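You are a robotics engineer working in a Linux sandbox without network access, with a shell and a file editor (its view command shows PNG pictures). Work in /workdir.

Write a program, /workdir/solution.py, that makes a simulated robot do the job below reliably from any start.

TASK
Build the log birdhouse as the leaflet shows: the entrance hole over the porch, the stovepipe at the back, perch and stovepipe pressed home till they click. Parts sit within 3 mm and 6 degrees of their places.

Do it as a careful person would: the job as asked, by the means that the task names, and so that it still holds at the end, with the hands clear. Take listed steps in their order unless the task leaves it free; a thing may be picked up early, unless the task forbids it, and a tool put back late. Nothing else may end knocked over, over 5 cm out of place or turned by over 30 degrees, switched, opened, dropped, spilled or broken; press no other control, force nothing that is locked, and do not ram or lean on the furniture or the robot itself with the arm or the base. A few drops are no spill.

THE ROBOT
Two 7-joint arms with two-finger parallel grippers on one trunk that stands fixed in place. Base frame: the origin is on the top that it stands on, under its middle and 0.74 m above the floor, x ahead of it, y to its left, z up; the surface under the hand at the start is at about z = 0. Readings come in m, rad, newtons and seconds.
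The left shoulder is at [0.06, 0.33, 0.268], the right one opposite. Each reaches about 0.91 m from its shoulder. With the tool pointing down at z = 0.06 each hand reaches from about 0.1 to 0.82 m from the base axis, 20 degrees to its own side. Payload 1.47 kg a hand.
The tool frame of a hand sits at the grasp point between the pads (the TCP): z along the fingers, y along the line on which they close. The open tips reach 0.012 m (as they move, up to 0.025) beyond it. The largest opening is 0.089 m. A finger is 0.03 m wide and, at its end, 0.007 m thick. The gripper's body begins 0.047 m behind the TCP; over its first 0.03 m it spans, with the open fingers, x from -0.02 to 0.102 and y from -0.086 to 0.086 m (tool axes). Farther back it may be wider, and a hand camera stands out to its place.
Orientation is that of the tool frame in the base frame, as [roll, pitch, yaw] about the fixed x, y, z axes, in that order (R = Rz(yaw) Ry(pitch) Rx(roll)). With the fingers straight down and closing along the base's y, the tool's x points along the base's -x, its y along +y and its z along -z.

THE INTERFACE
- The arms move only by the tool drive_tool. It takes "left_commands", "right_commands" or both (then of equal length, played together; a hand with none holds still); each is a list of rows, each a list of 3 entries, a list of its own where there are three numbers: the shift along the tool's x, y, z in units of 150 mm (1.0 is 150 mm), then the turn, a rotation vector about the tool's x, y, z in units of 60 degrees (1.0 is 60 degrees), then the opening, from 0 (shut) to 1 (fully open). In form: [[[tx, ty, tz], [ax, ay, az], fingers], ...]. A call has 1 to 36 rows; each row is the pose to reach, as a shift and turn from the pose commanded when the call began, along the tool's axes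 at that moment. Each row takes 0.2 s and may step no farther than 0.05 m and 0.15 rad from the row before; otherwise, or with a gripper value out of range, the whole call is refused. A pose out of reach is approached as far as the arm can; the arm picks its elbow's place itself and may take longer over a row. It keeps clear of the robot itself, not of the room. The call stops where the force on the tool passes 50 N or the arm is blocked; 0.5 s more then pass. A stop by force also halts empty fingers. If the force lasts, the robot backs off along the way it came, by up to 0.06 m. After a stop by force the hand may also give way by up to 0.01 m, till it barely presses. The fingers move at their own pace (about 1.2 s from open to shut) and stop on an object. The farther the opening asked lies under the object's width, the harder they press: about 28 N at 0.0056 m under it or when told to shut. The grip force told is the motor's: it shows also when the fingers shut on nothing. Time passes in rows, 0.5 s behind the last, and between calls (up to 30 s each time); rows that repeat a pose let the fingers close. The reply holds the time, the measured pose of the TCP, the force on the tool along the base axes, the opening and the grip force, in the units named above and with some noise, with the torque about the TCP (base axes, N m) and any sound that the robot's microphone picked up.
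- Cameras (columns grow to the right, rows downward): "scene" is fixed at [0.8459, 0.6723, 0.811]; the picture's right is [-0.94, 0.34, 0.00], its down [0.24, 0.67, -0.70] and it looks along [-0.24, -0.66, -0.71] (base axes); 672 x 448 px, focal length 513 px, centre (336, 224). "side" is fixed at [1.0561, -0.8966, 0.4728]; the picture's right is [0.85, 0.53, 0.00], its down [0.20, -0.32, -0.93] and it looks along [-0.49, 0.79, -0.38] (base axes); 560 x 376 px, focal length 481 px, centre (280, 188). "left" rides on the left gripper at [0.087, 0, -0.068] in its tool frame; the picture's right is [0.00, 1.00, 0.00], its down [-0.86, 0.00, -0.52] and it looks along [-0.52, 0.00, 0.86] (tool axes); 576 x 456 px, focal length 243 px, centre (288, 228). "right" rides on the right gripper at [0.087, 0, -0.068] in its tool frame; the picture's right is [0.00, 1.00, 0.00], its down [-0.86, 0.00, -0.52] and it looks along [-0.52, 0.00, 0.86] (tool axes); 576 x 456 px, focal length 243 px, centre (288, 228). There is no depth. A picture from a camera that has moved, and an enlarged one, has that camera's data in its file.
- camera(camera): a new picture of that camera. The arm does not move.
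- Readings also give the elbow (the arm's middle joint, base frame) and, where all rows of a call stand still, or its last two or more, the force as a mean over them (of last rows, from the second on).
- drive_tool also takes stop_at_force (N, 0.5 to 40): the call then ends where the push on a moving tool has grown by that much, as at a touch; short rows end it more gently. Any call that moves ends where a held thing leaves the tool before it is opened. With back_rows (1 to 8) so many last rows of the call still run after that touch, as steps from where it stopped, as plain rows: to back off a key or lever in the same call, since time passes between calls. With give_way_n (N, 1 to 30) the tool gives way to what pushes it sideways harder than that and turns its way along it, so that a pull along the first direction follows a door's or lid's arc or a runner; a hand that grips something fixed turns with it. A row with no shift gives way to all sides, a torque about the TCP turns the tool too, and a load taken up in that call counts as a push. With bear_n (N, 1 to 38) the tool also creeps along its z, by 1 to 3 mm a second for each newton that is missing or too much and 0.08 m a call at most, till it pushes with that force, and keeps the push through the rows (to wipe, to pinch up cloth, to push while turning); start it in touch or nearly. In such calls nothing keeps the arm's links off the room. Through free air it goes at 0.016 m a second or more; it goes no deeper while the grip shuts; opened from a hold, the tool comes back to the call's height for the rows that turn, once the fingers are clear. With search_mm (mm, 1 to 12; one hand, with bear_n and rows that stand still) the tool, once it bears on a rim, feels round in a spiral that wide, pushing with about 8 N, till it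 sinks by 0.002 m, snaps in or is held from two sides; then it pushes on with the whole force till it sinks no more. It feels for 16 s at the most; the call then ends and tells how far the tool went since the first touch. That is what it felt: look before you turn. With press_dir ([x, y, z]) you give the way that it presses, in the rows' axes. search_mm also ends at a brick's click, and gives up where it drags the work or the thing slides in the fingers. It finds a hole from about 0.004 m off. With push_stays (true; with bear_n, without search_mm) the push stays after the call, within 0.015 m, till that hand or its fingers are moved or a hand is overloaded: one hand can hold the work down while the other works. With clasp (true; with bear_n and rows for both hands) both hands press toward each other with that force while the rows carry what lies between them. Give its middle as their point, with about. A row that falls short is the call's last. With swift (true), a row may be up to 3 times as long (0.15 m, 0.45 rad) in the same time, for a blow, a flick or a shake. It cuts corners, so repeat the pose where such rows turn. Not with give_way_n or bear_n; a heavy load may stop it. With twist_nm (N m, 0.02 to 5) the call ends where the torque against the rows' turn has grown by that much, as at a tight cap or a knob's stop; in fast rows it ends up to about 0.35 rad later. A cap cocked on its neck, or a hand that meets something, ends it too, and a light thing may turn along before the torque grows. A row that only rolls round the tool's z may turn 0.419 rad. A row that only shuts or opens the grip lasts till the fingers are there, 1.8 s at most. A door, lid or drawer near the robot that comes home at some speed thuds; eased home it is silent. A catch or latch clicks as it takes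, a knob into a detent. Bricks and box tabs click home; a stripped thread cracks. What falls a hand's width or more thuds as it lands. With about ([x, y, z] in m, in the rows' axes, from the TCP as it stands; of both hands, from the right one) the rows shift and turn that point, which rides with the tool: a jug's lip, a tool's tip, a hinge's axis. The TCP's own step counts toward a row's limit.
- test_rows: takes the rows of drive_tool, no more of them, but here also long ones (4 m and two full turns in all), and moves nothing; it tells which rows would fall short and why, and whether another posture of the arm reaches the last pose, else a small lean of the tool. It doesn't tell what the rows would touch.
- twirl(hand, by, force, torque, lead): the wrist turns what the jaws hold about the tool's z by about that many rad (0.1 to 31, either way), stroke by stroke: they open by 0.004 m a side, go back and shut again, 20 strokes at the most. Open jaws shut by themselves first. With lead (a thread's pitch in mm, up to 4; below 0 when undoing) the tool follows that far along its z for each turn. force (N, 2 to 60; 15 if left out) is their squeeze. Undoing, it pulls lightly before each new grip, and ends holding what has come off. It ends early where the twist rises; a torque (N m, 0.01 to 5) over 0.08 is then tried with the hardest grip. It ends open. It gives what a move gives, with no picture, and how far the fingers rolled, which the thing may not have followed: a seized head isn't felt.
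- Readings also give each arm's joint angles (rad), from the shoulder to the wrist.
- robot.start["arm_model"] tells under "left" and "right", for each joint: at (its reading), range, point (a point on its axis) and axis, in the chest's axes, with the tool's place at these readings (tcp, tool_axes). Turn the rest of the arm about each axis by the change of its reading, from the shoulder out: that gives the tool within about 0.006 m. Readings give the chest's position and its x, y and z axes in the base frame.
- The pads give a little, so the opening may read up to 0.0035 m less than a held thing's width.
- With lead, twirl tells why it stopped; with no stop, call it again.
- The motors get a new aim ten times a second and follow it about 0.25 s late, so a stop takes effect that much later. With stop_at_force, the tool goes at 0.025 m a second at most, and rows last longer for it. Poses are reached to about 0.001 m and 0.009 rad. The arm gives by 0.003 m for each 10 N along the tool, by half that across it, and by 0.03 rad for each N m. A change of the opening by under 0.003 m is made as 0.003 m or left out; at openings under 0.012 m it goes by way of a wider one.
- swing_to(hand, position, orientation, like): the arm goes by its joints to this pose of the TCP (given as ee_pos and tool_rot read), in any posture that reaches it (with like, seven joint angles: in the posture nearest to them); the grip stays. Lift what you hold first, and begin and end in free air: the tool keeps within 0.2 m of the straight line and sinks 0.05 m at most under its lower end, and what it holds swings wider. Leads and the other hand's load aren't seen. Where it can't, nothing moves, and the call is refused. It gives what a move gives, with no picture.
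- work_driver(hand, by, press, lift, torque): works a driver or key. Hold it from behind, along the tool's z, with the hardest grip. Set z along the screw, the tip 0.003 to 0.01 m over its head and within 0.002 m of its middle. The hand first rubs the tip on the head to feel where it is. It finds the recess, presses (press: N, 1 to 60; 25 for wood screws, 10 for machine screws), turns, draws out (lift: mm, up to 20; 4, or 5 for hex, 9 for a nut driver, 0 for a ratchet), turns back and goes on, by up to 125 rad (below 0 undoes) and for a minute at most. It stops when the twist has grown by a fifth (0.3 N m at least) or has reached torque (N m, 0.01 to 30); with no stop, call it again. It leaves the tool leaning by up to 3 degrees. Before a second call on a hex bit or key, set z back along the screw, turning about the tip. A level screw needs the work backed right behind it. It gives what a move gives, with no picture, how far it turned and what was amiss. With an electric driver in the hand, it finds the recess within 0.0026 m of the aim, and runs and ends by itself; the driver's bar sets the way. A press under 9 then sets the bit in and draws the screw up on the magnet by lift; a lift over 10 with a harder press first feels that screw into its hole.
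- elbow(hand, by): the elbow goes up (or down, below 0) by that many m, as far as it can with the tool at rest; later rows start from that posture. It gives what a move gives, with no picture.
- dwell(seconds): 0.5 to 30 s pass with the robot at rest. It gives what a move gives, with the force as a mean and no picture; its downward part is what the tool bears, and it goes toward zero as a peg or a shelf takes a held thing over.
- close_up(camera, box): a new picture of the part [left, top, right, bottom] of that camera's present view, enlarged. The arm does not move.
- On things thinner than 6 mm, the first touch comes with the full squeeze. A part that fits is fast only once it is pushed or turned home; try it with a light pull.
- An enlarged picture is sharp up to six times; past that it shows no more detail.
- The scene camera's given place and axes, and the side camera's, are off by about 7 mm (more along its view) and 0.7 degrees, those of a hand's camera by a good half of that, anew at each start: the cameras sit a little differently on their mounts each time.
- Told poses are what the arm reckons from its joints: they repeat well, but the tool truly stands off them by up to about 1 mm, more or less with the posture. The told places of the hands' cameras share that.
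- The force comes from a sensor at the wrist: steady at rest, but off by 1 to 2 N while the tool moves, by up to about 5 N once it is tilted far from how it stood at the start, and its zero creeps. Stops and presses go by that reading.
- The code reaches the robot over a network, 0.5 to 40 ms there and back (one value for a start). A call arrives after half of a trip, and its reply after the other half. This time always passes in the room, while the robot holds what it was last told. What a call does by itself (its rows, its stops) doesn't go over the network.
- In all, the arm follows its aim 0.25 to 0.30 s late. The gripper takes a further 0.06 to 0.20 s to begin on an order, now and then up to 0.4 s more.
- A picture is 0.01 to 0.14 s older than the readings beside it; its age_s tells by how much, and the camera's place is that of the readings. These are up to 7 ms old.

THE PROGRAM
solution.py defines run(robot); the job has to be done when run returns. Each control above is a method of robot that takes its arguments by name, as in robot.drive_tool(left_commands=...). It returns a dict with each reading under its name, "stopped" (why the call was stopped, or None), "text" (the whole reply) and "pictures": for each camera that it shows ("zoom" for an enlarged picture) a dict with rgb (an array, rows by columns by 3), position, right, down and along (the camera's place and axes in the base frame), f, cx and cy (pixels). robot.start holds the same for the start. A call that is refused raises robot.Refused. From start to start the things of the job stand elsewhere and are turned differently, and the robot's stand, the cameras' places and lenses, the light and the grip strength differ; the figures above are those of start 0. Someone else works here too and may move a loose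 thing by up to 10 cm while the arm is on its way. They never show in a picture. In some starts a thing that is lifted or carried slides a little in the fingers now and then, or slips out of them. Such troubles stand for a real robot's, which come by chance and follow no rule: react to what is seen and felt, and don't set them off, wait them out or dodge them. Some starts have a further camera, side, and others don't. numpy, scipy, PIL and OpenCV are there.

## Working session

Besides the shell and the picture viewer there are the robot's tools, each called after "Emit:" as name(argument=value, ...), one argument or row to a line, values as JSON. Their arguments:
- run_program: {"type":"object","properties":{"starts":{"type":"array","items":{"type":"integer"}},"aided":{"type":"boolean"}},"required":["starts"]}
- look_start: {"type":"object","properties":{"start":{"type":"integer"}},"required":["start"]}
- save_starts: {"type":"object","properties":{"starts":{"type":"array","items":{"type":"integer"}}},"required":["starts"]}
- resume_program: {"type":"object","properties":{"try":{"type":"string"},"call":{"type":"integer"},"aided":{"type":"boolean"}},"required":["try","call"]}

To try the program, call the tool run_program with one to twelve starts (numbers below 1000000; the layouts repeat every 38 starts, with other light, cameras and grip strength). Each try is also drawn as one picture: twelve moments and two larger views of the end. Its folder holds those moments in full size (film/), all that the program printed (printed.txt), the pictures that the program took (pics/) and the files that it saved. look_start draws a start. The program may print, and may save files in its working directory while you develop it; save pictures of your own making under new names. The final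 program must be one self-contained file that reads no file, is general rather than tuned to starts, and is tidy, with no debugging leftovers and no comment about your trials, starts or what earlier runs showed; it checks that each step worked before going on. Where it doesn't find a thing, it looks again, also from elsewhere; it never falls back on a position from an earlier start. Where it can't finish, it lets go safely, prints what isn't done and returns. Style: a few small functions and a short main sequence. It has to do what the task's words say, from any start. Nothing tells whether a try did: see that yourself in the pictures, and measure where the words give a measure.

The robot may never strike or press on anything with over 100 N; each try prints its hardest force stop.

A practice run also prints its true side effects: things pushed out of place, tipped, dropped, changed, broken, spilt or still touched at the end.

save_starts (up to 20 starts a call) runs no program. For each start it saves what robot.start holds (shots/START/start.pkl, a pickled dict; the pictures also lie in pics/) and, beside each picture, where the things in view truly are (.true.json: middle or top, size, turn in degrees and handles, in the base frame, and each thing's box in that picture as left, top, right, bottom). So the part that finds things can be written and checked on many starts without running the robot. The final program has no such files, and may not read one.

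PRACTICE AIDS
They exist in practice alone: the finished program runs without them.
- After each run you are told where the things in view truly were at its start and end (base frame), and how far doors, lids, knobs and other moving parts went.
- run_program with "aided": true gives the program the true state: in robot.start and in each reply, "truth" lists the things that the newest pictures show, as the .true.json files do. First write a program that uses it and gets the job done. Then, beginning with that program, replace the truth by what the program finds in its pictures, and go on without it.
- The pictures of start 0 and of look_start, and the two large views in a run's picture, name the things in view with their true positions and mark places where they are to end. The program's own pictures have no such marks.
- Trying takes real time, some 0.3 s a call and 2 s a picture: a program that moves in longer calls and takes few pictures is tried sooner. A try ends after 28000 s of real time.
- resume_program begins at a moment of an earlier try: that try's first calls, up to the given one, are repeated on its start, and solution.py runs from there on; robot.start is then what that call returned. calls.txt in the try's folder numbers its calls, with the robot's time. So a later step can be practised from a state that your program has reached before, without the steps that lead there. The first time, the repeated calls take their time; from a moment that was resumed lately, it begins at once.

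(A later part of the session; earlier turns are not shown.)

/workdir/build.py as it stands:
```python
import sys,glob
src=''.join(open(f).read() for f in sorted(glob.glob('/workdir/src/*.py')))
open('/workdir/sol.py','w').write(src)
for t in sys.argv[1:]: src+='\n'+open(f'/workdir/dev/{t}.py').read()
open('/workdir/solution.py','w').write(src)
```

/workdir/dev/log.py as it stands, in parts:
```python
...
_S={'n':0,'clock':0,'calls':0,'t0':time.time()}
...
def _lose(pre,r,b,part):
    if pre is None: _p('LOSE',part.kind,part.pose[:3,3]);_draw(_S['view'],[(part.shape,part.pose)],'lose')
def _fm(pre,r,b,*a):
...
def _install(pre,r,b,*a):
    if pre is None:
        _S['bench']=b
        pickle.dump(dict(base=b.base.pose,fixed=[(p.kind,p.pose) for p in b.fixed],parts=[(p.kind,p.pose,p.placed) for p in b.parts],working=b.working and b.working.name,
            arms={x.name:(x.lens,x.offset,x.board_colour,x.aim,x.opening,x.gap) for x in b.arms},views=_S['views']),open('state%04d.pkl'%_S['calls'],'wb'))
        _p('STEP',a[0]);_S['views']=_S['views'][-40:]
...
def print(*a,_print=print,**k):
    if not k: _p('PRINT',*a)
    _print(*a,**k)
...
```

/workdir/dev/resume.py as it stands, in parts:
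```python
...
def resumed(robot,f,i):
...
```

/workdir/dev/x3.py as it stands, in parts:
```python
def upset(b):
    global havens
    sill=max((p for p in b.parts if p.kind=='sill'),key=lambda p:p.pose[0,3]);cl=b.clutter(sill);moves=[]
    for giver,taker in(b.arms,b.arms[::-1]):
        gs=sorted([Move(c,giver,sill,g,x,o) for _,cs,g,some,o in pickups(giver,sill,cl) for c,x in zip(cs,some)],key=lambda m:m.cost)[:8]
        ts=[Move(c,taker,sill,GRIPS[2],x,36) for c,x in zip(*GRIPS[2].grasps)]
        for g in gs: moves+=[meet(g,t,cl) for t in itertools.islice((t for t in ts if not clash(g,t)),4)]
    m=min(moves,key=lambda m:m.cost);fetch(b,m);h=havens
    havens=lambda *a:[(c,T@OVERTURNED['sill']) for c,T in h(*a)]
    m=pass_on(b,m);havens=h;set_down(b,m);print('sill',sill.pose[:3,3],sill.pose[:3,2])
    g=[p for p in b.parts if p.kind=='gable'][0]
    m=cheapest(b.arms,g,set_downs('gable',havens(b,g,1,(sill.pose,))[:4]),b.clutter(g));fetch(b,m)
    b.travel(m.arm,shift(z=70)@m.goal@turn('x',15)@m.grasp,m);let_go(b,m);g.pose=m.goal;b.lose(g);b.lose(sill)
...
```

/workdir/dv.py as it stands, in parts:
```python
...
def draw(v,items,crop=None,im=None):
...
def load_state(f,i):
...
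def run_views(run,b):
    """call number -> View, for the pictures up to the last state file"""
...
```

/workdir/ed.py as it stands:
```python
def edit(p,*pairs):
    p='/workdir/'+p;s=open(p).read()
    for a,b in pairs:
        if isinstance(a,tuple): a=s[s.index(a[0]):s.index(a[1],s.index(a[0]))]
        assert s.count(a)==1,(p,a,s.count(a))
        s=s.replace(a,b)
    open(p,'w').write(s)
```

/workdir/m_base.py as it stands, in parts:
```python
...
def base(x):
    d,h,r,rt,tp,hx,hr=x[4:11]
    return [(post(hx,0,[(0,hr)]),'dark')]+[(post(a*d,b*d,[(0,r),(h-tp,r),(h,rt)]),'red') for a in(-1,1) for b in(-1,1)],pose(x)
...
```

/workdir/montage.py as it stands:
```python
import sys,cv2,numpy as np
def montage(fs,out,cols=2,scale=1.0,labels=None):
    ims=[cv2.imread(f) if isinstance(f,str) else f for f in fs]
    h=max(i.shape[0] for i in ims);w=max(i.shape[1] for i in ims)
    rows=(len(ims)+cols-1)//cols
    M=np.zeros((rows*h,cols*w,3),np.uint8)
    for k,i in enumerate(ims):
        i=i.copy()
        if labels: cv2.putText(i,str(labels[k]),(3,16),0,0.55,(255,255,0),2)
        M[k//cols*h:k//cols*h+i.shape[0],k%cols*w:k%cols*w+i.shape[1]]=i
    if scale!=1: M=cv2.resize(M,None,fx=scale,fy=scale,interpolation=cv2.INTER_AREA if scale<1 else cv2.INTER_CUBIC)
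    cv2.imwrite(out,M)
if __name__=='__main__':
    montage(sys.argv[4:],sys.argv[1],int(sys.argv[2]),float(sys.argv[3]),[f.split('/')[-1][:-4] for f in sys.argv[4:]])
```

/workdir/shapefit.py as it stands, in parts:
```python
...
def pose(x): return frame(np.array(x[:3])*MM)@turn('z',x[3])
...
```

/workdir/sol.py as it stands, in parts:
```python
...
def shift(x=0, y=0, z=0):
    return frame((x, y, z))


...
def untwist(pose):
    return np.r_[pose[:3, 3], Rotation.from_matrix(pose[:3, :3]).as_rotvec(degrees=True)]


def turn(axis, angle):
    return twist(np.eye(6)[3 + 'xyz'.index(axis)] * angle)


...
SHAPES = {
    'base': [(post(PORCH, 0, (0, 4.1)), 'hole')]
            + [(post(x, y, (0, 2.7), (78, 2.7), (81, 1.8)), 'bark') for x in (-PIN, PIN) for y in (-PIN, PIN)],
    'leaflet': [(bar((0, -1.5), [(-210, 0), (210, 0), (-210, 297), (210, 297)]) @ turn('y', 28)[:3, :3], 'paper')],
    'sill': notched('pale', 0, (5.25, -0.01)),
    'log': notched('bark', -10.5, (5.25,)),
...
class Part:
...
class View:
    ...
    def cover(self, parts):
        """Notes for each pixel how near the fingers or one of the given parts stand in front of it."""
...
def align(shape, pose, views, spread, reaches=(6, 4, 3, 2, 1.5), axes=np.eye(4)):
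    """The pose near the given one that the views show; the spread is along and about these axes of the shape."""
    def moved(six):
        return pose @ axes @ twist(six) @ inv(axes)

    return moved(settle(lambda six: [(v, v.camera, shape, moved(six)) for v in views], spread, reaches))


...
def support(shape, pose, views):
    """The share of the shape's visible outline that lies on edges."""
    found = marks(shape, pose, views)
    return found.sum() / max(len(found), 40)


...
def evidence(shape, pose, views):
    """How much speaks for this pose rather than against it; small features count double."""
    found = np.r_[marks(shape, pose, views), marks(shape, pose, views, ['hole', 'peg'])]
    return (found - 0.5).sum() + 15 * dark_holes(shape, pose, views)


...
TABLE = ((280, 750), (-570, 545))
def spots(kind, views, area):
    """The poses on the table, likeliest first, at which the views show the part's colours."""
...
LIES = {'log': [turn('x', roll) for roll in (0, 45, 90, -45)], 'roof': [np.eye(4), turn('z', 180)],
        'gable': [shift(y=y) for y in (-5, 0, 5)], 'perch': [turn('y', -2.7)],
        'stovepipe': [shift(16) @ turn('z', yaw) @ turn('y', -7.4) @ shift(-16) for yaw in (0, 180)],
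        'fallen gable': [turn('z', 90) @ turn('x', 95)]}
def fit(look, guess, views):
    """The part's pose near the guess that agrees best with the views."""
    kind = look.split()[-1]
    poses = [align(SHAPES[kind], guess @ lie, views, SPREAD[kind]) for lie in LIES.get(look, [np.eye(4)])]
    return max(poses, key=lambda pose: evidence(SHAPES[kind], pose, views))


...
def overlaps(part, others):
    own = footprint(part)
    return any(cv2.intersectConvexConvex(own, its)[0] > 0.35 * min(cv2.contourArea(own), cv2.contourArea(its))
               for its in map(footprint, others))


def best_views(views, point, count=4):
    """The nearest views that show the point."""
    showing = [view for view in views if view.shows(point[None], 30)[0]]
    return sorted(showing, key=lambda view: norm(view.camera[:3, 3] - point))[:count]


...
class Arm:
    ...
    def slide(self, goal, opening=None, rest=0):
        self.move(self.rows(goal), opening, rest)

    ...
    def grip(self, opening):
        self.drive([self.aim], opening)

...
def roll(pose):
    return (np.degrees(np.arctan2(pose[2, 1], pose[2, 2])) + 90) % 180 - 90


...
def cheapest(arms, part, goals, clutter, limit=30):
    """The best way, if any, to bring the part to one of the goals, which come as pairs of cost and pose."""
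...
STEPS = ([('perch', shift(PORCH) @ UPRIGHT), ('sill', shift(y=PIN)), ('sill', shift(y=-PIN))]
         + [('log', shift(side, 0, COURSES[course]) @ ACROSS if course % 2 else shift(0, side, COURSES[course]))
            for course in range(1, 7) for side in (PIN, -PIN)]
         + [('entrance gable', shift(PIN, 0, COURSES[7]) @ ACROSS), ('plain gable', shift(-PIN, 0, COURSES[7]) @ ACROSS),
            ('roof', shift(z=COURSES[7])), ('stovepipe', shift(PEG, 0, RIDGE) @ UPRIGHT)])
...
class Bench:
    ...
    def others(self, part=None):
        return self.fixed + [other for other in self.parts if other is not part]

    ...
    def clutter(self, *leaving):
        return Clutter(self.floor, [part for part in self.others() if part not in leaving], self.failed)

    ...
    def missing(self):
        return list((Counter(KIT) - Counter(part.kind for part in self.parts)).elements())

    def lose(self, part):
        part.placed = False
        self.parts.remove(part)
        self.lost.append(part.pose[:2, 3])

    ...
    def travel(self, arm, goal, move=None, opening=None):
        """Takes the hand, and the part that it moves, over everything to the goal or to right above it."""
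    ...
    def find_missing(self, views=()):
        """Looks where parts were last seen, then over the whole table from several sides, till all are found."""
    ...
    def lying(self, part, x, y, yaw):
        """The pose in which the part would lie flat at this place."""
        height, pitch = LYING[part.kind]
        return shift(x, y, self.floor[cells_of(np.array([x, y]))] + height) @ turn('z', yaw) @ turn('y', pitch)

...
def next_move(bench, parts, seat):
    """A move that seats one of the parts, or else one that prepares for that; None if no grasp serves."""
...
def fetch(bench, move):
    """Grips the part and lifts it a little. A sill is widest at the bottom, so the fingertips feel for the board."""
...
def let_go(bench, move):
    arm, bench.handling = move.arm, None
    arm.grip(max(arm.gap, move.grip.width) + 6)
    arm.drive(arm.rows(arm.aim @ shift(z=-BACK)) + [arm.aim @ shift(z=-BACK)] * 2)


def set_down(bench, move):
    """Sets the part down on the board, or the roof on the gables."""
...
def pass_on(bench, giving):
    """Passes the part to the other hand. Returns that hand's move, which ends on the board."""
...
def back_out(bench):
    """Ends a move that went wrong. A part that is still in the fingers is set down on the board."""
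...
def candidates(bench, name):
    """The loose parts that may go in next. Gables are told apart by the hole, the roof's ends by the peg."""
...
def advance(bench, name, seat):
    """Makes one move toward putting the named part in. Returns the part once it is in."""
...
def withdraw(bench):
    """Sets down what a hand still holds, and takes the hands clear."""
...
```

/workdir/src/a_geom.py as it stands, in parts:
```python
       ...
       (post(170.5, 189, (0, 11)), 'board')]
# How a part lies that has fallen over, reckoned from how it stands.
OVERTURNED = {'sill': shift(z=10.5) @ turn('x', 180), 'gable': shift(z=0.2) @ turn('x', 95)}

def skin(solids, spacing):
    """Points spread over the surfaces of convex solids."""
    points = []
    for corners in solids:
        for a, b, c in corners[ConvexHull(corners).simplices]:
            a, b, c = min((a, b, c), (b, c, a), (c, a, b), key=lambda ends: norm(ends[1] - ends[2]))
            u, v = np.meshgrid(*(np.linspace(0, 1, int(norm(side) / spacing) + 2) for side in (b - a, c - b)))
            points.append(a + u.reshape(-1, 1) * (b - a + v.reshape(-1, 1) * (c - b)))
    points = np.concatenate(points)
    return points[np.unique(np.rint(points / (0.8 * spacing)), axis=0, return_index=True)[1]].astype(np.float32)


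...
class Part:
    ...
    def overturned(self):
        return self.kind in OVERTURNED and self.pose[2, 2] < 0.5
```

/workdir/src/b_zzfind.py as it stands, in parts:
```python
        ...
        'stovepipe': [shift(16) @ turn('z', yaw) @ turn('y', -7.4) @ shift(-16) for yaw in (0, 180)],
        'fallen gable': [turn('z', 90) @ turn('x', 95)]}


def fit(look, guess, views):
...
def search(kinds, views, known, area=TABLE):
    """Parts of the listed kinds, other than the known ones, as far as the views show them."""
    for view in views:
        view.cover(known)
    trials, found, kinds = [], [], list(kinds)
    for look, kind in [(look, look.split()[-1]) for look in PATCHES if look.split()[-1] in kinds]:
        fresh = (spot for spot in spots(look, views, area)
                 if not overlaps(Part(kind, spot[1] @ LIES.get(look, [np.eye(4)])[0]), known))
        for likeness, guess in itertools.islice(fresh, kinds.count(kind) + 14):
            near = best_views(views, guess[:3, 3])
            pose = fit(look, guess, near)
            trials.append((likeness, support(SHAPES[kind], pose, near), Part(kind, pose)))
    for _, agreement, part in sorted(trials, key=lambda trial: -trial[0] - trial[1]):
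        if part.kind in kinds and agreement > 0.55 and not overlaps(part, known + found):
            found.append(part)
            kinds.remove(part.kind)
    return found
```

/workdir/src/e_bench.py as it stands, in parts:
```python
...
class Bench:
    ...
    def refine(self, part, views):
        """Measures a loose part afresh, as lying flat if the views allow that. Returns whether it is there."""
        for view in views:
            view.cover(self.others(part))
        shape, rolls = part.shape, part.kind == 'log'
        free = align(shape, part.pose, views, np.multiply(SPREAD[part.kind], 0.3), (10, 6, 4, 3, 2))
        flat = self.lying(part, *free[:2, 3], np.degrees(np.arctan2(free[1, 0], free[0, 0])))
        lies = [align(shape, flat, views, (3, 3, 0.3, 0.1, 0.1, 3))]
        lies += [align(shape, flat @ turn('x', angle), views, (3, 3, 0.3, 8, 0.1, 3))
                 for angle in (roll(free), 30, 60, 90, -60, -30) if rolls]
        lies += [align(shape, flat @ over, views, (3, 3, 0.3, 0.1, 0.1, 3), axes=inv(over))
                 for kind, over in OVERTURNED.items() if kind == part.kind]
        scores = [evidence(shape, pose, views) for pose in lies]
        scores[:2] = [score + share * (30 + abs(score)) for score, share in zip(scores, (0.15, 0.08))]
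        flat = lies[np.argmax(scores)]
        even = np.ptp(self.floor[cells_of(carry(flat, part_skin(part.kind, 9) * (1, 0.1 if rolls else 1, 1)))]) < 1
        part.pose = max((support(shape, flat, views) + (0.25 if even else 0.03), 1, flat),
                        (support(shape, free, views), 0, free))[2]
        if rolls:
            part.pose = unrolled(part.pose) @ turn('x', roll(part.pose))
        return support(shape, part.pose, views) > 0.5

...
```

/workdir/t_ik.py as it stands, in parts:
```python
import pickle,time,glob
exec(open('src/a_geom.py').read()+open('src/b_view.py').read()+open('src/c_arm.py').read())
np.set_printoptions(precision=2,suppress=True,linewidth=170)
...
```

Emit:
resume_program(
  try="022_start15",
  call=67,
)

```text
start 15: the program ran to its end; ended at 410 s after 215 calls; force stops 0; side effects: none; picture: runs/030_start15/film.png
truly, at the start (base frame, m): split sill log middle [0.686, 0.0, 0.014], turned 90.0 degrees; split sill log middle [0.634, 0.0, 0.014], turned 90.0 degrees; notched log middle [0.67, -0.2, 0.02], turned 90.0 degrees; notched log middle [0.67, -0.37, 0.02], turned 90.0 degrees; notched log middle [0.616, -0.2, 0.02], turned 90.0 degrees; notched log middle [0.617, -0.397, 0.02], turned 80.0 degrees; notched log middle [0.562, -0.2, 0.02], turned 90.0 degrees; notched log middle [0.562, -0.37, 0.02], turned 90.0 degrees; notched log middle [0.508, -0.2, 0.02], turned 90.0 degrees; notched log middle [0.508, -0.37, 0.02], turned 90.0 degrees; notched log middle [0.454, -0.2, 0.02], turned 90.0 degrees; notched log middle [0.454, -0.37, 0.02], turned 90.0 degrees; notched log middle [0.349, -0.111, 0.011], turned -90.0 degrees; notched log middle [0.4, -0.37, 0.02], turned 90.0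 degrees; entrance gable middle [0.465, 0.135, 0.049], turned 180.0 degrees; plain gable middle [0.465, 0.195, 0.049], turned 180.0 degrees
truly, at the end (base frame, m): split sill log middle [0.611, 0.269, 0.014], turned 29.0 degrees; split sill log middle [0.634, 0.0, 0.014], turned 90.0 degrees; notched log middle [0.67, -0.2, 0.02], turned 90.0 degrees; notched log middle [0.67, -0.37, 0.02], turned 90.0 degrees; notched log middle [0.616, -0.2, 0.02], turned 90.0 degrees; notched log middle [0.617, -0.397, 0.02], turned 80.0 degrees; notched log middle [0.562, -0.2, 0.02], turned 90.0 degrees; notched log middle [0.562, -0.37, 0.02], turned 90.0 degrees; notched log middle [0.508, -0.2, 0.02], turned 90.0 degrees; notched log middle [0.508, -0.37, 0.02], turned 90.0 degrees; notched log middle [0.454, -0.2, 0.02], turned 90.0 degrees; notched log middle [0.454, -0.37, 0.02], turned 90.0 degrees; notched log middle [0.349, -0.111, 0.011], turned -90.0 degrees; notched log middle [0.4, -0.37, 0.02], turned 90.0 degrees; entrance gable middle [0.461, 0.127, 0.049], turned 180.0 degrees; plain gable middle [0.465, 0.195, 0.049], turned 180.0 degrees
sill [ 400.  -190.    19.5] [-0.  0. -1.]
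UPSET at call 69
sill [np.True_]
sill [np.False_, np.False_]
plain gable [np.False_, np.False_]
plain gable [np.False_, np.False_]
END real 340 leant 0
```

```bash
cd /workdir && grep -v "^ *File\|^    [ a-z~^]*[a-z~^]" runs/030_start15/log.txt | tail -n +16 | cut -c1-220; ls runs/030_start15/*.jpg
```

```text
  49  161s DETOUR gable right w10 cost 2.0 at [464.4 133.5  19.7] to [460.  130.   19.8] tilt 0/0 G [ 0.   0.  60.8] open 20 real 92
  57  172s  refine gable True sup 0.96 [-0.2  1.3  0.1 -0.  -0.  -0.1] z 19.8 roll -0
  59  174s  refine gable True sup 0.95 [ 0.2 -0.1 -0.   0.  -0.   0. ] z 19.8 roll -0
  60  176s  feel (6,) short 0.0 [-0.1 -0.   0.7] F [0.1 0.2 0.6]
  61  177s  feel (4, 1) short 0.0 [-0.  -0.  -0.2] F [ 0.5 -0.5  0.4]
  64  180s  inhand None gap 9.9 sup 1.00 slip [-0.2  0.  -1.5 -0.   0.6 -0.1] vs goal [ 4.6  4.9 10.6 -0.2  0.6 -0.3]
  64  180s  fetched None gap 9.9 q3 0.01
  68  185s    !! heard thud
  69  186s LOSE gable [460.  130.   19.8]
  69  186s LOSE sill [ 400.  -190.    19.5]
  69  186s PRINT UPSET at call 69
 172  336s FOUND; missing [] [('si', 400, -191, 19, 0), ('ga', 460, 127, 20, 0)]
 172  336s STEP x
 172  336s PRINT sill [np.True_]
 172  336s DETOUR-PASS sill right w22 cost 1.2 at [ 400.2 -190.5   19.4] to [630.   0. 220.] tilt 20/82 G [-38.2  -0.  -21.4] open 32 real 258
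 175  356s  refine sill True sup 0.90 [-0.3 -0.2 -0.  -0.  -0.  -0.1] z 19.4 roll -0
 176  358s  feel (6,) short 0.0 [-0.9 -0.3  0.1] F [0.6 0.  0.4]
 177  360s  feel (4, 1) short 0.0 [-1.1 -0.4  0.3] F [ 0.  -0.3  0.4]
 180  363s  inhand None gap 21.9 sup 0.72 slip [ 1.3  0.4 -2.2 -0.3  1.1  0.2] vs goal [  37.8 -295.8 -186.3   28.5  -94.5   35.3]
 180  363s  fetched None gap 21.9 q3 -0.25
 185  370s  inhand None gap 21.9 sup 0.87 slip [ 0.2  0.2  0.1 -0.6 -0.1  0.1] vs goal [-0.4 -0.7 -2.1 -0.5 -0.   0.1]
 192  381s  feel (5,) short 0.0 [-0.6 -0.3 -0.4] F [-0.8 -2.6  3. ]
 201  392s  inhand None gap 21.9 sup 0.89 slip [ 0.1  0.   0.3  0.8 -1.6  0.1] vs goal False
 205  397s  inhand None gap 21.9 sup 0.71 slip [ 0.1 -0.1 -0.1 -0.3  0.1 -0.1] vs goal [  0.4   1.9 135.4  -0.    0.1  -0.1]
 207  398s  inhand None gap 21.9 sup 0.84 slip [ 0.1 -0.1 -0.1 -0.5 -0.1  0. ] vs goal [ 0.3 -1.3 19.6 -0.9 -0.1 -0. ]
 209  401s  feel (8,) short 0.0 [ 0.3  0.5 -0.2] F [-0.3 -0.1  0.2]
 210  404s  feel (4, 1) short 1.6 [ 0.2 -0.3  1.6] F [-0.4 -0.1  0.9]
 212  406s PRINT sill [np.False_, np.False_]
 212  406s PRINT plain gable [np.False_, np.False_]
 212  406s PRINT plain gable [np.False_, np.False_]
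 212  406s STEP y
 215  410s PRINT END real 340 leant 0
runs/030_start15/d0004_refine.jpg
runs/030_start15/d0006_refine.jpg
runs/030_start15/d0011_hand.jpg
runs/030_start15/d0022_hand.jpg
runs/030_start15/d0038_hand.jpg
runs/030_start15/d0042_hand.jpg
runs/030_start15/d0044_hand.jpg
runs/030_start15/d0057_refine.jpg
runs/030_start15/d0059_refine.jpg
runs/030_start15/d0064_hand.jpg
runs/030_start15/d0069_lose.jpg
runs/030_start15/d0175_refine.jpg
runs/030_start15/d0180_hand.jpg
runs/030_start15/d0185_hand.jpg
runs/030_start15/d0201_hand.jpg
runs/030_start15/d0205_hand.jpg
runs/030_start15/d0207_hand.jpg
```

View /workdir/runs/030_start15/film.png

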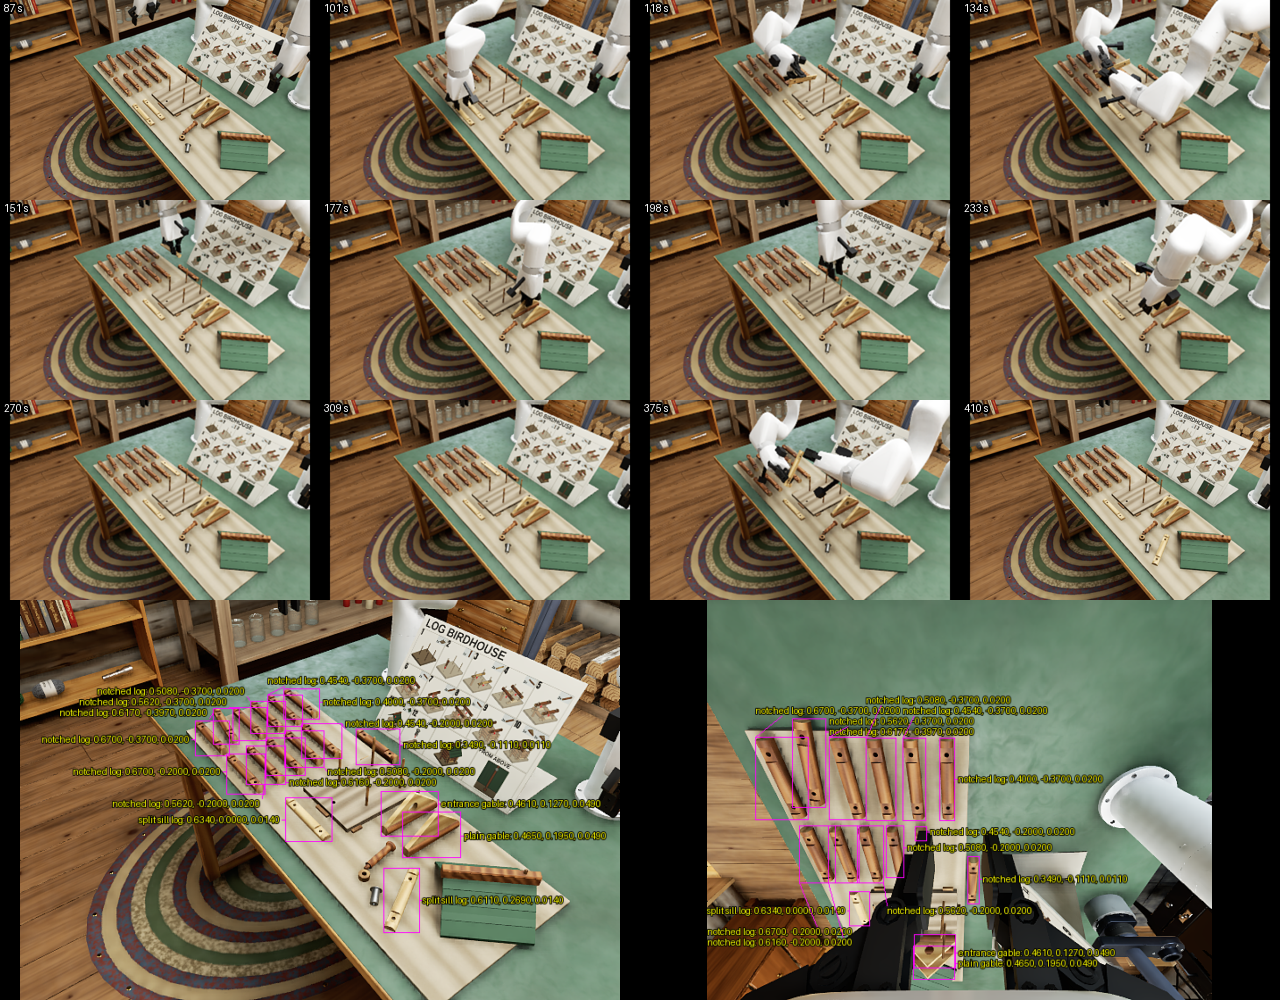

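```bash
cd /workdir && python3 build.py && cat > t_h.py <<'E'
from dv import *
R='runs/030_start15'
b=load_state(R+'/state0172.pkl',15);V=run_views(R,b);ks=[k for k in sorted(V) if 69<k<=172];print(ks)
S,G=b.parts[-2:];known=[p for p in b.others() if p not in(S,G)]
for n in(4,12,20):
    vs=[V[k] for k in ks[:n]]
    for v in vs: v.cover(known)
    for look,P in(('sill',S),('gable',G)):
        sp=spots(look,vs,TABLE);sp=[s for s in sp if not overlaps(Part(look,s[1]),known)]
        print(n,look,[(round(l,2),T[:2,3]) for l,T in sp[:3]])
        for r,(l,T) in enumerate(sp):
            if norm(T[:2,3]-P.pose[:2,3])<15:
                near=best_views(vs,T[:3,3]);F=fit(look,T,near);print('   rank',r,'%.2f'%l,F[:3,3],'sup %.2f'%support(P.shape,F,near),'true %.2f'%support(P.shape,P.pose,near),overlaps(Part(look,F),known))
ims=[draw(V[k],[(S.shape,S.pose),(G.shape,G.pose)]) for k in ks[:4]]
cv2.imwrite('/tmp/m.png',np.vstack([np.hstack(ims[:2]),np.hstack(ims[2:])]))
E
python3 t_h.py
```

```text
[76, 79, 85, 88, 93, 96, 99, 102, 107, 110, 113, 116, 121, 124, 127, 130, 135, 138, 141, 144, 149, 152, 155, 158, 163, 166, 169, 172]
4 sill [(np.float64(1.06), array([ 400., -190.])), (np.float64(0.6), array([380., -98.])), (np.float64(0.58), array([ 380., -196.]))]
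   rank 0 1.06 [ 400.31 -190.15   15.14] sup 0.91 true 0.97 False
4 gable [(np.float64(0.39), array([467., 131.])), (np.float64(0.36), array([493., 127.])), (np.float64(0.28), array([ 741., -243.]))]
   rank 0 0.39 [461.97 132.2   14.47] sup 0.34 true 0.81 False
12 sill [(np.float64(0.97), array([ 400., -190.])), (np.float64(0.58), array([380., -98.])), (np.float64(0.56), array([ 380., -196.]))]
   rank 0 0.97 [ 399.86 -190.56   14.91] sup 0.80 true 0.86 False
12 gable [(np.float64(0.41), array([467., 131.])), (np.float64(0.24), array([ 739., -379.])), (np.float64(0.23), array([371., -11.]))]
   rank 0 0.41 [467.72 132.73  19.93] sup 0.30 true 0.80 False
20 sill [(np.float64(0.94), array([ 400., -190.])), (np.float64(0.59), array([380., -98.])), (np.float64(0.58), array([ 380., -194.]))]
   rank 0 0.94 [ 399.87 -190.34   16.76] sup 0.87 true 0.97 False
20 gable [(np.float64(0.48), array([467., 131.])), (np.float64(0.21), array([ 453., -341.])), (np.float64(0.2), array([ 455., -327.]))]
   rank 0 0.48 [467.23 133.1   18.84] sup 0.32 true 0.83 False
```

View /tmp/m.png

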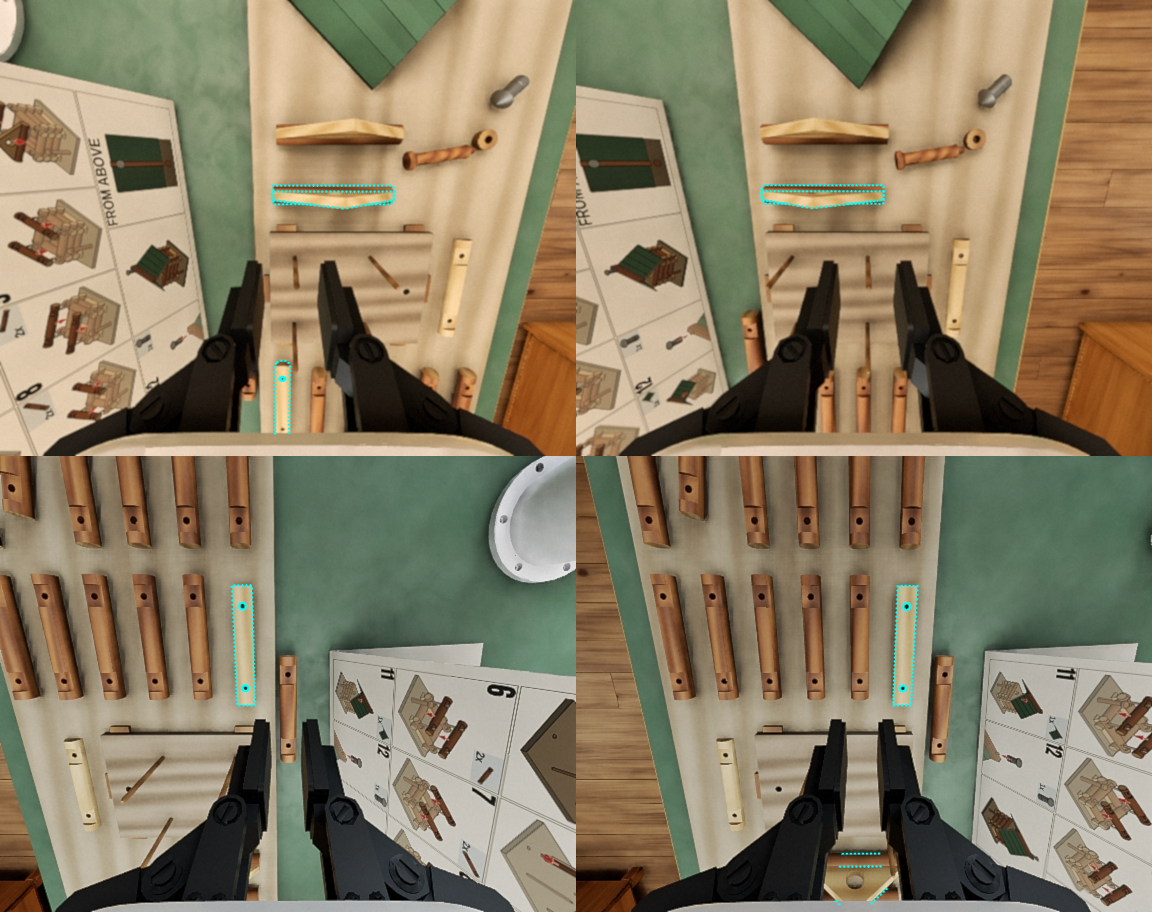

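```bash
cd /workdir && python3 - <<'E'
from ed import edit
edit('src/b_zzfind.py',('''        for likeness, guess in itertools.islice(fresh, kinds.count(kind) + 14):
            near = best_views(views, guess[:3, 3])
            pose = fit(look, guess, near)
            trials.append((likeness, support(SHAPES[kind], pose, near), Part(kind, pose)))
''','''        for rank, (likeness, guess) in enumerate(itertools.islice(fresh, kinds.count(kind) + 14)):
            near = best_views(views, guess[:3, 3])
            for nudge in NUDGES if rank < kinds.count(kind) + 2 else NUDGES[:1]:
                pose = fit(look, guess @ nudge, near)
                trials.append((likeness, support(SHAPES[kind], pose, near), Part(kind, pose)))
                if trials[-1][1] > 0.7:
                    break
'''),
('''        'fallen gable': [turn('z', 90) @ turn('x', 95)]}
''','''        'fallen gable': [turn('z', 90) @ turn('x', 95)]}
NUDGES = [shift(), shift(7), shift(-7), turn('z', 5), turn('z', -5), shift(y=5), shift(y=-5)]
'''))
E
python3 build.py; cat t_f.py; cat > t_h.py <<'E'
from dv import *
R='runs/030_start15'
b=load_state(R+'/state0172.pkl',15);V=run_views(R,b);ks=[k for k in sorted(V) if 69<k<=172]
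S,G=b.parts[-2:];known=[p for p in b.others() if p not in(S,G)]
vs=[V[k] for k in ks[:4]]
for v in vs: v.cover(known)
T=[s for s in spots('gable',vs,TABLE) if not overlaps(Part('gable',s[1]),known)][0][1];print(untwist(T),untwist(G.pose))
near=best_views(vs,T[:3,3])
for n in NUDGES:
    F=fit('gable',T@n,near);print(untwist(F),support(G.shape,F,near))
print([(p.kind,p.pose[:3,3]) for p in search(['gable'],vs,known)])
E
python3 t_h.py
```

```text
from dv import *
def offline(i):
    base,arms,V=calibrated(i)
    views=[v for k,vs in V.items() if k[1]!='calibz' for v in vs]
    class Rb: start=pickle.load(open(f'/workdir/shots/{i}/start.pkl','rb'));Refused=KeyError
    b=Bench(Rb);b.arms=list(arms.values());b.base=Part('base',base)
    leaflet=Part('leaflet',fit('leaflet',spots('leaflet',views,((220,380),(-150,150)))[0][1],views))
    b.floor,b.fixed=ground(b.base),[b.base,leaflet];b.scan=lambda *a:[]
    return b,views
if __name__=='__main__':
  for i in [int(a) for a in sys.argv[1:]] or STARTS:
    t=time.time();b,views=offline(i);b.find_missing(views)
    pickle.dump(dict(base=b.base.pose,fixed=[(p.kind,p.pose) for p in b.fixed],parts=[(p.kind,p.pose,p.placed) for p in b.parts],working=None,
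            arms={x.name:(x.lens,x.offset,x.board_colour,x.aim,x.opening,x.gap) for x in b.arms},views=[]),open(f'v/state{i}.pkl','wb'))
    print(i,'%.0fs'%(time.time()-t),b.missing(),[(p.kind[:2],*(p.pose[:3,3]-b.base.pose[:3,3]*(1,1,0)).round().astype(int).tolist(),round(np.degrees(np.arctan2(p.pose[1,0],p.pose[0,0])))) for p in b.parts if p.kind in PLUGS],[round(roll(p.pose)) for p in b.parts if p.kind in('log','sill')],flush=True)
[467.  131.   19.5   0.    0.  170. ] [460.05 127.03  19.72  -0.01   0.     0.2 ]
[461.97 132.2   14.47  -0.17   0.23 173.01] 0.343051642882124
[460.66 129.86  15.44  -1.2   -0.37 173.42] 0.3455685811601716
[472.78 131.11  15.57  -0.6   -0.24 173.2 ] 0.3232104347124427
[ 460.31  126.42   18.91   -0.6    -0.44 -179.93] 0.8215309687588802
[465.47 132.25  15.55  -0.29   0.46 170.01] 0.2812051953900327
[461.25 122.53  19.93   0.08   1.19 173.36] 0.36356467260150893
[461.97 132.2   14.47  -0.17   0.23 173.01] 0.343051642882124
[('gable', array([460.31, 126.42,  18.91]))]
```

```bash
cd /workdir && sed -i "s/turn('z', 5), turn('z', -5), shift(y=5)/turn('z', 7), turn('z', -7), shift(y=5)/" src/b_zzfind.py && cat > dev/x5.py <<'E'
def run(robot):
    b=resumed(robot,'runs/022_start15/state0067.pkl',15);_S['bench']=b;_S['views']=[]
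    g=[p for p in b.parts if p.kind=='gable'][0]
    m=cheapest(b.arms[:1],g,[(0,b.lying(g,620,330,a)) for a in(90,-90)],b.clutter(g));fetch(b,m)
    s=np.sign(m.goal[1,0])
    b.travel(m.arm,shift(z=25)@m.goal@turn('x',-50*s)@m.grasp,m);m.arm.slide(shift(z=25)@m.goal@turn('x',-50*s)@m.grasp);m.opening=40;m.arm.grip(40);let_go(b,m);g.pose=m.goal;b.lose(g)
    print('UPSET at call',_S['calls'])
    b.find_missing();_install(None,None,b,'x')
    for name in('plain gable',):
      for k in range(2):
        try:
            back_out(b)
            if b.lost: b.find_missing()
            ps=candidates(b,name);print(name,[p.overturned for p in ps])
            if ps[0].overturned:
                m=next_move(b,ps,b.base.pose);fetch(b,m);set_down(b,pass_on(b,m))
        except Trouble as e: print(name,e)
    _install(None,None,b,'y');withdraw(b)
E
python3 build.py resume x5 log
```

```text
(no output)
```

Emit:
resume_program(
  try="022_start15",
  call=67,
)

```text
start 15: the program ran to its end; ended at 132 s after 31 calls; force stops 0; side effects: none; picture: runs/031_start15/film.png
truly, at the start (base frame, m): split sill log middle [0.686, 0.0, 0.014], turned 90.0 degrees; split sill log middle [0.634, 0.0, 0.014], turned 90.0 degrees; notched log middle [0.67, -0.2, 0.02], turned 90.0 degrees; notched log middle [0.67, -0.37, 0.02], turned 90.0 degrees; notched log middle [0.616, -0.2, 0.02], turned 90.0 degrees; notched log middle [0.617, -0.397, 0.02], turned 80.0 degrees; notched log middle [0.562, -0.2, 0.02], turned 90.0 degrees; notched log middle [0.562, -0.37, 0.02], turned 90.0 degrees; notched log middle [0.508, -0.2, 0.02], turned 90.0 degrees; notched log middle [0.508, -0.37, 0.02], turned 90.0 degrees; notched log middle [0.454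, -0.2, 0.02], turned 90.0 degrees; notched log middle [0.454, -0.37, 0.02], turned 90.0 degrees; notched log middle [0.349, -0.111, 0.011], turned -90.0 degrees; notched log middle [0.4, -0.37, 0.02], turned 90.0 degrees; entrance gable middle [0.465, 0.135, 0.049], turned 180.0 degrees; plain gable middle [0.465, 0.195, 0.049], turned 180.0 degrees
truly, at the end (base frame, m): split sill log middle [0.686, 0.0, 0.014], turned 90.0 degrees; split sill log middle [0.634, 0.0, 0.014], turned 90.0 degrees; notched log middle [0.67, -0.2, 0.02], turned 90.0 degrees; notched log middle [0.67, -0.37, 0.02], turned 90.0 degrees; notched log middle [0.616, -0.2, 0.02], turned 90.0 degrees; notched log middle [0.617, -0.397, 0.02], turned 81.0 degrees; notched log middle [0.562, -0.2, 0.02], turned 90.0 degrees; notched log middle [0.562, -0.37, 0.02], turned 90.0 degrees; notched log middle [0.508, -0.2, 0.02], turned 90.0 degrees; notched log middle [0.508, -0.37, 0.02], turned 90.0 degrees; notched log middle [0.454, -0.2, 0.02], turned 90.0 degrees; notched log middle [0.454, -0.37, 0.02], turned 90.0 degrees; notched log middle [0.349, -0.111, 0.011], turned -90.0 degrees; notched log middle [0.4, -0.37, 0.02], turned 90.0 degrees; entrance gable middle [0.591, 0.334, 0.034], turned -100.0 degrees; plain gable middle [0.465, 0.195, 0.049], turned -180.0 degrees
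UPSET at call 19
plain gable [np.False_, np.False_]
plain gable [np.False_, np.False_]
END real 55 leant 0
```

```bash
cd /workdir && cat runs/031_start15/log.txt | cut -c1-220; python3 build.py; cat > t_h.py <<'E'
from dv import *
R='runs/031_start15'
b=load_state(sorted(glob.glob(R+'/state*'))[-1],15);V=run_views(R,b);ks=[k for k in sorted(V) if 19<k];print(ks)
G=b.parts[-1];known=[p for p in b.others() if p is not G];print(untwist(G.pose))
vs=[V[k] for k in ks]
ims=[draw(v,[(G.shape,G.pose)]) for v in vs]
cv2.imwrite('/tmp/m.png',np.hstack(ims[:2]))
for v in vs: v.cover(known)
for look in('gable','fallen gable'):
    sp=[s for s in spots(look,vs,TABLE) if not overlaps(Part('gable',s[1]@LIES[look][0]),known)][:3]
    for l,T in sp:
        near=best_views(vs,T[:3,3]);F=fit(look,T,near);print(look,'%.2f'%l,untwist(T),untwist(F),'%.2f %.0f'%(support(G.shape,F,near),evidence(G.shape,F,near)))
E
python3 t_h.py
```

```text
   0    0s DETOUR gable left w10 cost 0.3 at [464.4 133.5  19.7] to [620.  330.   19.8] tilt 0/0 G [ 0.   0.  60.8] open 20 real 1
   5   94s  refine gable True sup 0.94 [ 0.1  1.2  0.1 -0.  -0.   0.2] z 19.8 roll -0
   7   96s  refine gable True sup 0.93 [-0.1  0.1 -0.   0.  -0.   0. ] z 19.8 roll -0
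   8   98s  feel (6,) short 0.0 [ 0.1 -0.2 -0.1] F [-0.3  0.   0.1]
   9   99s  feel (4, 1) short 0.0 [ 0.3 -0.1  0.4] F [-0.3  0.  -0.3]
  12  102s  inhand None gap 9.9 sup 0.95 slip [-0.1  0.1 -0.  -0.1  0.2  0.2] vs goal [-194.7  155.5   12.1    0.1    0.1  -89.9]
  12  102s  fetched None gap 9.9 q3 -0.12
  19  114s LOSE gable [620.  330.   19.8]
  19  114s PRINT UPSET at call 19
  29  124s FOUND; missing [] [('ga', 617, 329, 20, 0)]
  29  124s STEP x
  29  124s PRINT plain gable [np.False_, np.False_]
  29  124s PRINT plain gable [np.False_, np.False_]
  29  124s STEP y
  31  132s PRINT END real 55 leant 0
[26, 29]
[616.78 329.46  19.75  -0.    -0.    80.58]
gable 0.45 [605.  331.   19.5   0.    0.   80. ] [616.18 329.37  17.23  -1.29  -0.65  80.65] 0.45 -12
gable 0.42 [521.  211.   19.5   0.    0.   35. ] [523.27 207.05  19.38  -0.27  -0.13  35.52] 0.12 -53
gable 0.33 [737.   23.   19.5   0.    0.   90. ] [742.41  23.    20.36   0.13   0.13  90.03] 0.42 -2
fallen gable 0.71 [618. 308.  20.   0.   0. 170.] [612.78 309.25  22.45  67.38 -80.14 -73.77] 0.40 -18
fallen gable 0.31 [ 744.   22.   20.   -0.   -0. -175.] [746.78  22.09  20.58  75.46 -68.74 -63.11] 0.18 -15
fallen gable 0.25 [710.  42.  20.   0.   0. -55.] [706.55  41.79  19.21  91.87  28.85  26.05] 0.10 -26
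```

View /tmp/m.png

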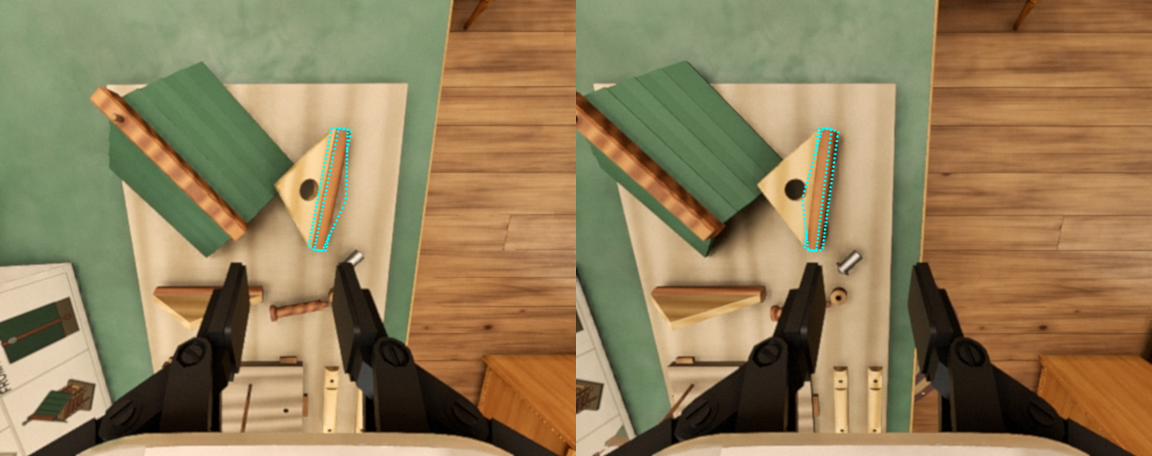

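```bash
cd /workdir && grep -n "OVERTURNED" src/*.py dev/*.py | cut -c1-150; python3 - <<'E'
from ed import edit
edit('src/a_geom.py',(('# How a part lies that has','''

def skin('''),'''# The other ways in which a part may lie, reckoned from how it stands.
ROLLED = {'log': [turn('x', angle) for angle in (30, 60, 90, -60, -30)], 'sill': [shift(z=10.5) @ turn('x', 180)],
          'gable': [turn('z', yaw) @ turn('x', angle) for yaw in (0, 180) for angle in (20, 40, 60, 80, 95)]}
'''),("self.kind in OVERTURNED and","self.kind in ('sill', 'gable') and"))
edit('src/e_bench.py',(('''        lies += [align(shape, flat @ turn('x', angle)''','''        flat = lies[np'''),'''        lies += [align(shape, flat @ over, views, (3, 3, 0.3, 8, 0.1, 3), axes=inv(over))
                 for over in [turn('x', roll(free))] * rolls + ROLLED.get(part.kind, [])]
        scores = [evidence(shape, pose, views) for pose in lies]
        scores[:2] = [score + share * (30 + abs(score)) for score, share in zip(scores, (0.15, 0.08 * rolls))]
'''))
edit('src/b_zzfind.py',("""'fallen gable': [turn('z', 90) @ turn('x', 95)]}""","""'fallen gable': [shift(y=y) @ turn('z', 90) @ turn('x', roll) for roll in (95, 65) for y in (0, 12, -12)]}"""))
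E
sed -i "s/OVERTURNED\['sill'\]/ROLLED['sill'][0]/" dev/x3.py
python3 build.py; cat >> t_h.py <<'E'
t=time.time();print(b.refine(G,vs),untwist(G.pose),G.pose[2,:3],support(G.shape,G.pose,vs),time.time()-t)
for p in search(['gable'],vs,known): print('search',untwist(p.pose),p.pose[2,:3])
ims=[draw(v,[(G.shape,G.pose)],500) for v in vs]
cv2.imwrite('/tmp/m.png',np.hstack(ims[:2]))
m=next_move(b,[G],b.base.pose@STEPS[-4][1]);print(m and (m.part.kind,m.cost,m.arm.name,m.sequel,m.grip.width,m.seat is None))
E
python3 t_h.py
```

```text
src/a_geom.py:153:OVERTURNED = {'sill': shift(z=10.5) @ turn('x', 180), 'gable': shift(z=0.2) @ turn('x', 95)}
src/a_geom.py:188:        return self.kind in OVERTURNED and self.pose[2, 2] < 0.5
src/e_bench.py:129:                 for kind, over in OVERTURNED.items() if kind == part.kind]
dev/x3.py:9:    havens=lambda *a:[(c,T@OVERTURNED['sill']) for c,T in h(*a)]
[26, 29]
[616.78 329.46  19.75  -0.    -0.    80.58]
gable 0.45 [605.  331.   19.5   0.    0.   80. ] [616.18 329.37  17.23  -1.29  -0.65  80.65] 0.45 -12
gable 0.42 [521.  211.   19.5   0.    0.   35. ] [523.27 207.05  19.38  -0.27  -0.13  35.52] 0.12 -53
gable 0.33 [737.   23.   19.5   0.    0.   90. ] [742.41  23.    20.36   0.13   0.13  90.03] 0.42 -2
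fallen gable 0.71 [618. 308.  20.   0.   0. 170.] [616.36 329.29  18.97  48.36 -56.34 -87.49] 0.91 89
fallen gable 0.31 [ 744.   22.   20.   -0.   -0. -175.] [747.21   9.75  21.28  52.87 -47.19 -77.14] 0.46 -1
fallen gable 0.25 [710.  42.  20.   0.   0. -55.] [720.76  47.75  21.84  62.98  19.58  31.31] 0.18 -17
True [616.59 329.41  19.76  50.33 -59.59 -85.87] [-0.    0.94  0.35] 0.8791011749658474 0.2149064540863037
search [616.36 329.29  18.97  48.36 -56.34 -87.49] [-0.01  0.91  0.41]
('roof', np.float64(4.972887493173758), 'left', None, 16, True)
```

View /tmp/m.png

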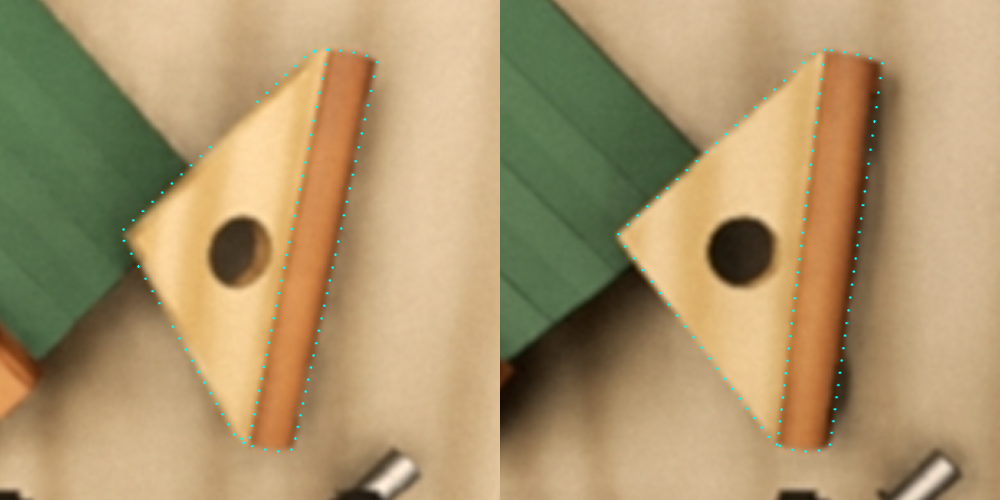

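```bash
cd /workdir && tail -5 runs/031_start15/calls.txt; cat > dev/x6.py <<'E'
def run(robot):
    b=resumed(robot,'runs/031_start15/state0029.pkl',15);_S['bench']=b;_S['views']=[]
    b.lose(b.parts[-1]);name='plain gable'
    for k in range(7):
        try:
            back_out(b)
            if b.lost or b.missing(): b.find_missing()
            ps=candidates(b,name);print(name,[p.pose[2,:3] for p in ps]);_install(None,None,b,'x')
            if ps[0].overturned: advance(b,name,b.base.pose@STEPS[-3][1])
            else: break
        except Trouble as e: print(name,e)
    _install(None,None,b,'y');withdraw(b)
E
python3 build.py resume x6 log
```

```text
94 123.0 s swing_to
95 123.9 s drive_tool
96 123.9 s camera
97 131.2 s swing_to
98 132.1 s drive_tool
```

Emit:
resume_program(
  try="031_start15",
  call=96,
)

```text
start 15: the program ran to its end; ended at 124 s after 0 calls; force stops 0; side effects: none; picture: runs/032_start15/film.png
truly, at the start (base frame, m): split sill log middle [0.686, 0.0, 0.014], turned 90.0 degrees; split sill log middle [0.634, 0.0, 0.014], turned 90.0 degrees; notched log middle [0.67, -0.2, 0.02], turned 90.0 degrees; notched log middle [0.67, -0.37, 0.02], turned 90.0 degrees; notched log middle [0.616, -0.2, 0.02], turned 90.0 degrees; notched log middle [0.617, -0.397, 0.02], turned 80.0 degrees; notched log middle [0.562, -0.2, 0.02], turned 90.0 degrees; notched log middle [0.562, -0.37, 0.02], turned 90.0 degrees; notched log middle [0.508, -0.2, 0.02], turned 90.0 degrees; notched log middle [0.508, -0.37, 0.02], turned 90.0 degrees; notched log middle [0.454, -0.2, 0.02], turned 90.0 degrees; notched log middle [0.454, -0.37, 0.02], turned 90.0 degrees; notched log middle [0.349, -0.111, 0.011],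 turned -90.0 degrees; notched log middle [0.4, -0.37, 0.02], turned 90.0 degrees; entrance gable middle [0.465, 0.135, 0.049], turned 180.0 degrees; plain gable middle [0.465, 0.195, 0.049], turned 180.0 degrees
truly, at the end (base frame, m): split sill log middle [0.686, 0.0, 0.014], turned 90.0 degrees; split sill log middle [0.634, 0.0, 0.014], turned 90.0 degrees; notched log middle [0.67, -0.2, 0.02], turned 90.0 degrees; notched log middle [0.67, -0.37, 0.02], turned 90.0 degrees; notched log middle [0.616, -0.2, 0.02], turned 90.0 degrees; notched log middle [0.617, -0.397, 0.02], turned 81.0 degrees; notched log middle [0.562, -0.2, 0.02], turned 90.0 degrees; notched log middle [0.562, -0.37, 0.02], turned 90.0 degrees; notched log middle [0.508, -0.2, 0.02], turned 90.0 degrees; notched log middle [0.508, -0.37, 0.02], turned 90.0 degrees; notched log middle [0.454, -0.2, 0.02], turned 90.0 degrees; notched log middle [0.454, -0.37, 0.02], turned 90.0 degrees; notched log middle [0.349, -0.111, 0.011], turned -90.0 degrees; notched log middle [0.4, -0.37, 0.02], turned 90.0 degrees; entrance gable middle [0.591, 0.334, 0.034], turned -100.0 degrees; plain gable middle [0.465, 0.195, 0.049], turned -180.0 degrees
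,'lose')
                                                               ~~^^^^^^^^
KeyError: 'view'

END real 37 leant 0
```

```bash
cd /workdir && sed -i "s/if pre is None: _p('LOSE',part.kind,part.pose\[:3,3\]);_draw(_S\['view'\],\[(part.shape,part.pose)\],'lose')/if pre is None: _p('LOSE',part.kind,part.pose[:3,3]);'view' in _S and _draw(_S['view'],[(part.shape,part.pose)],'lose')/" dev/log.py && python3 build.py resume x6 log
```

```text
(no output)
```

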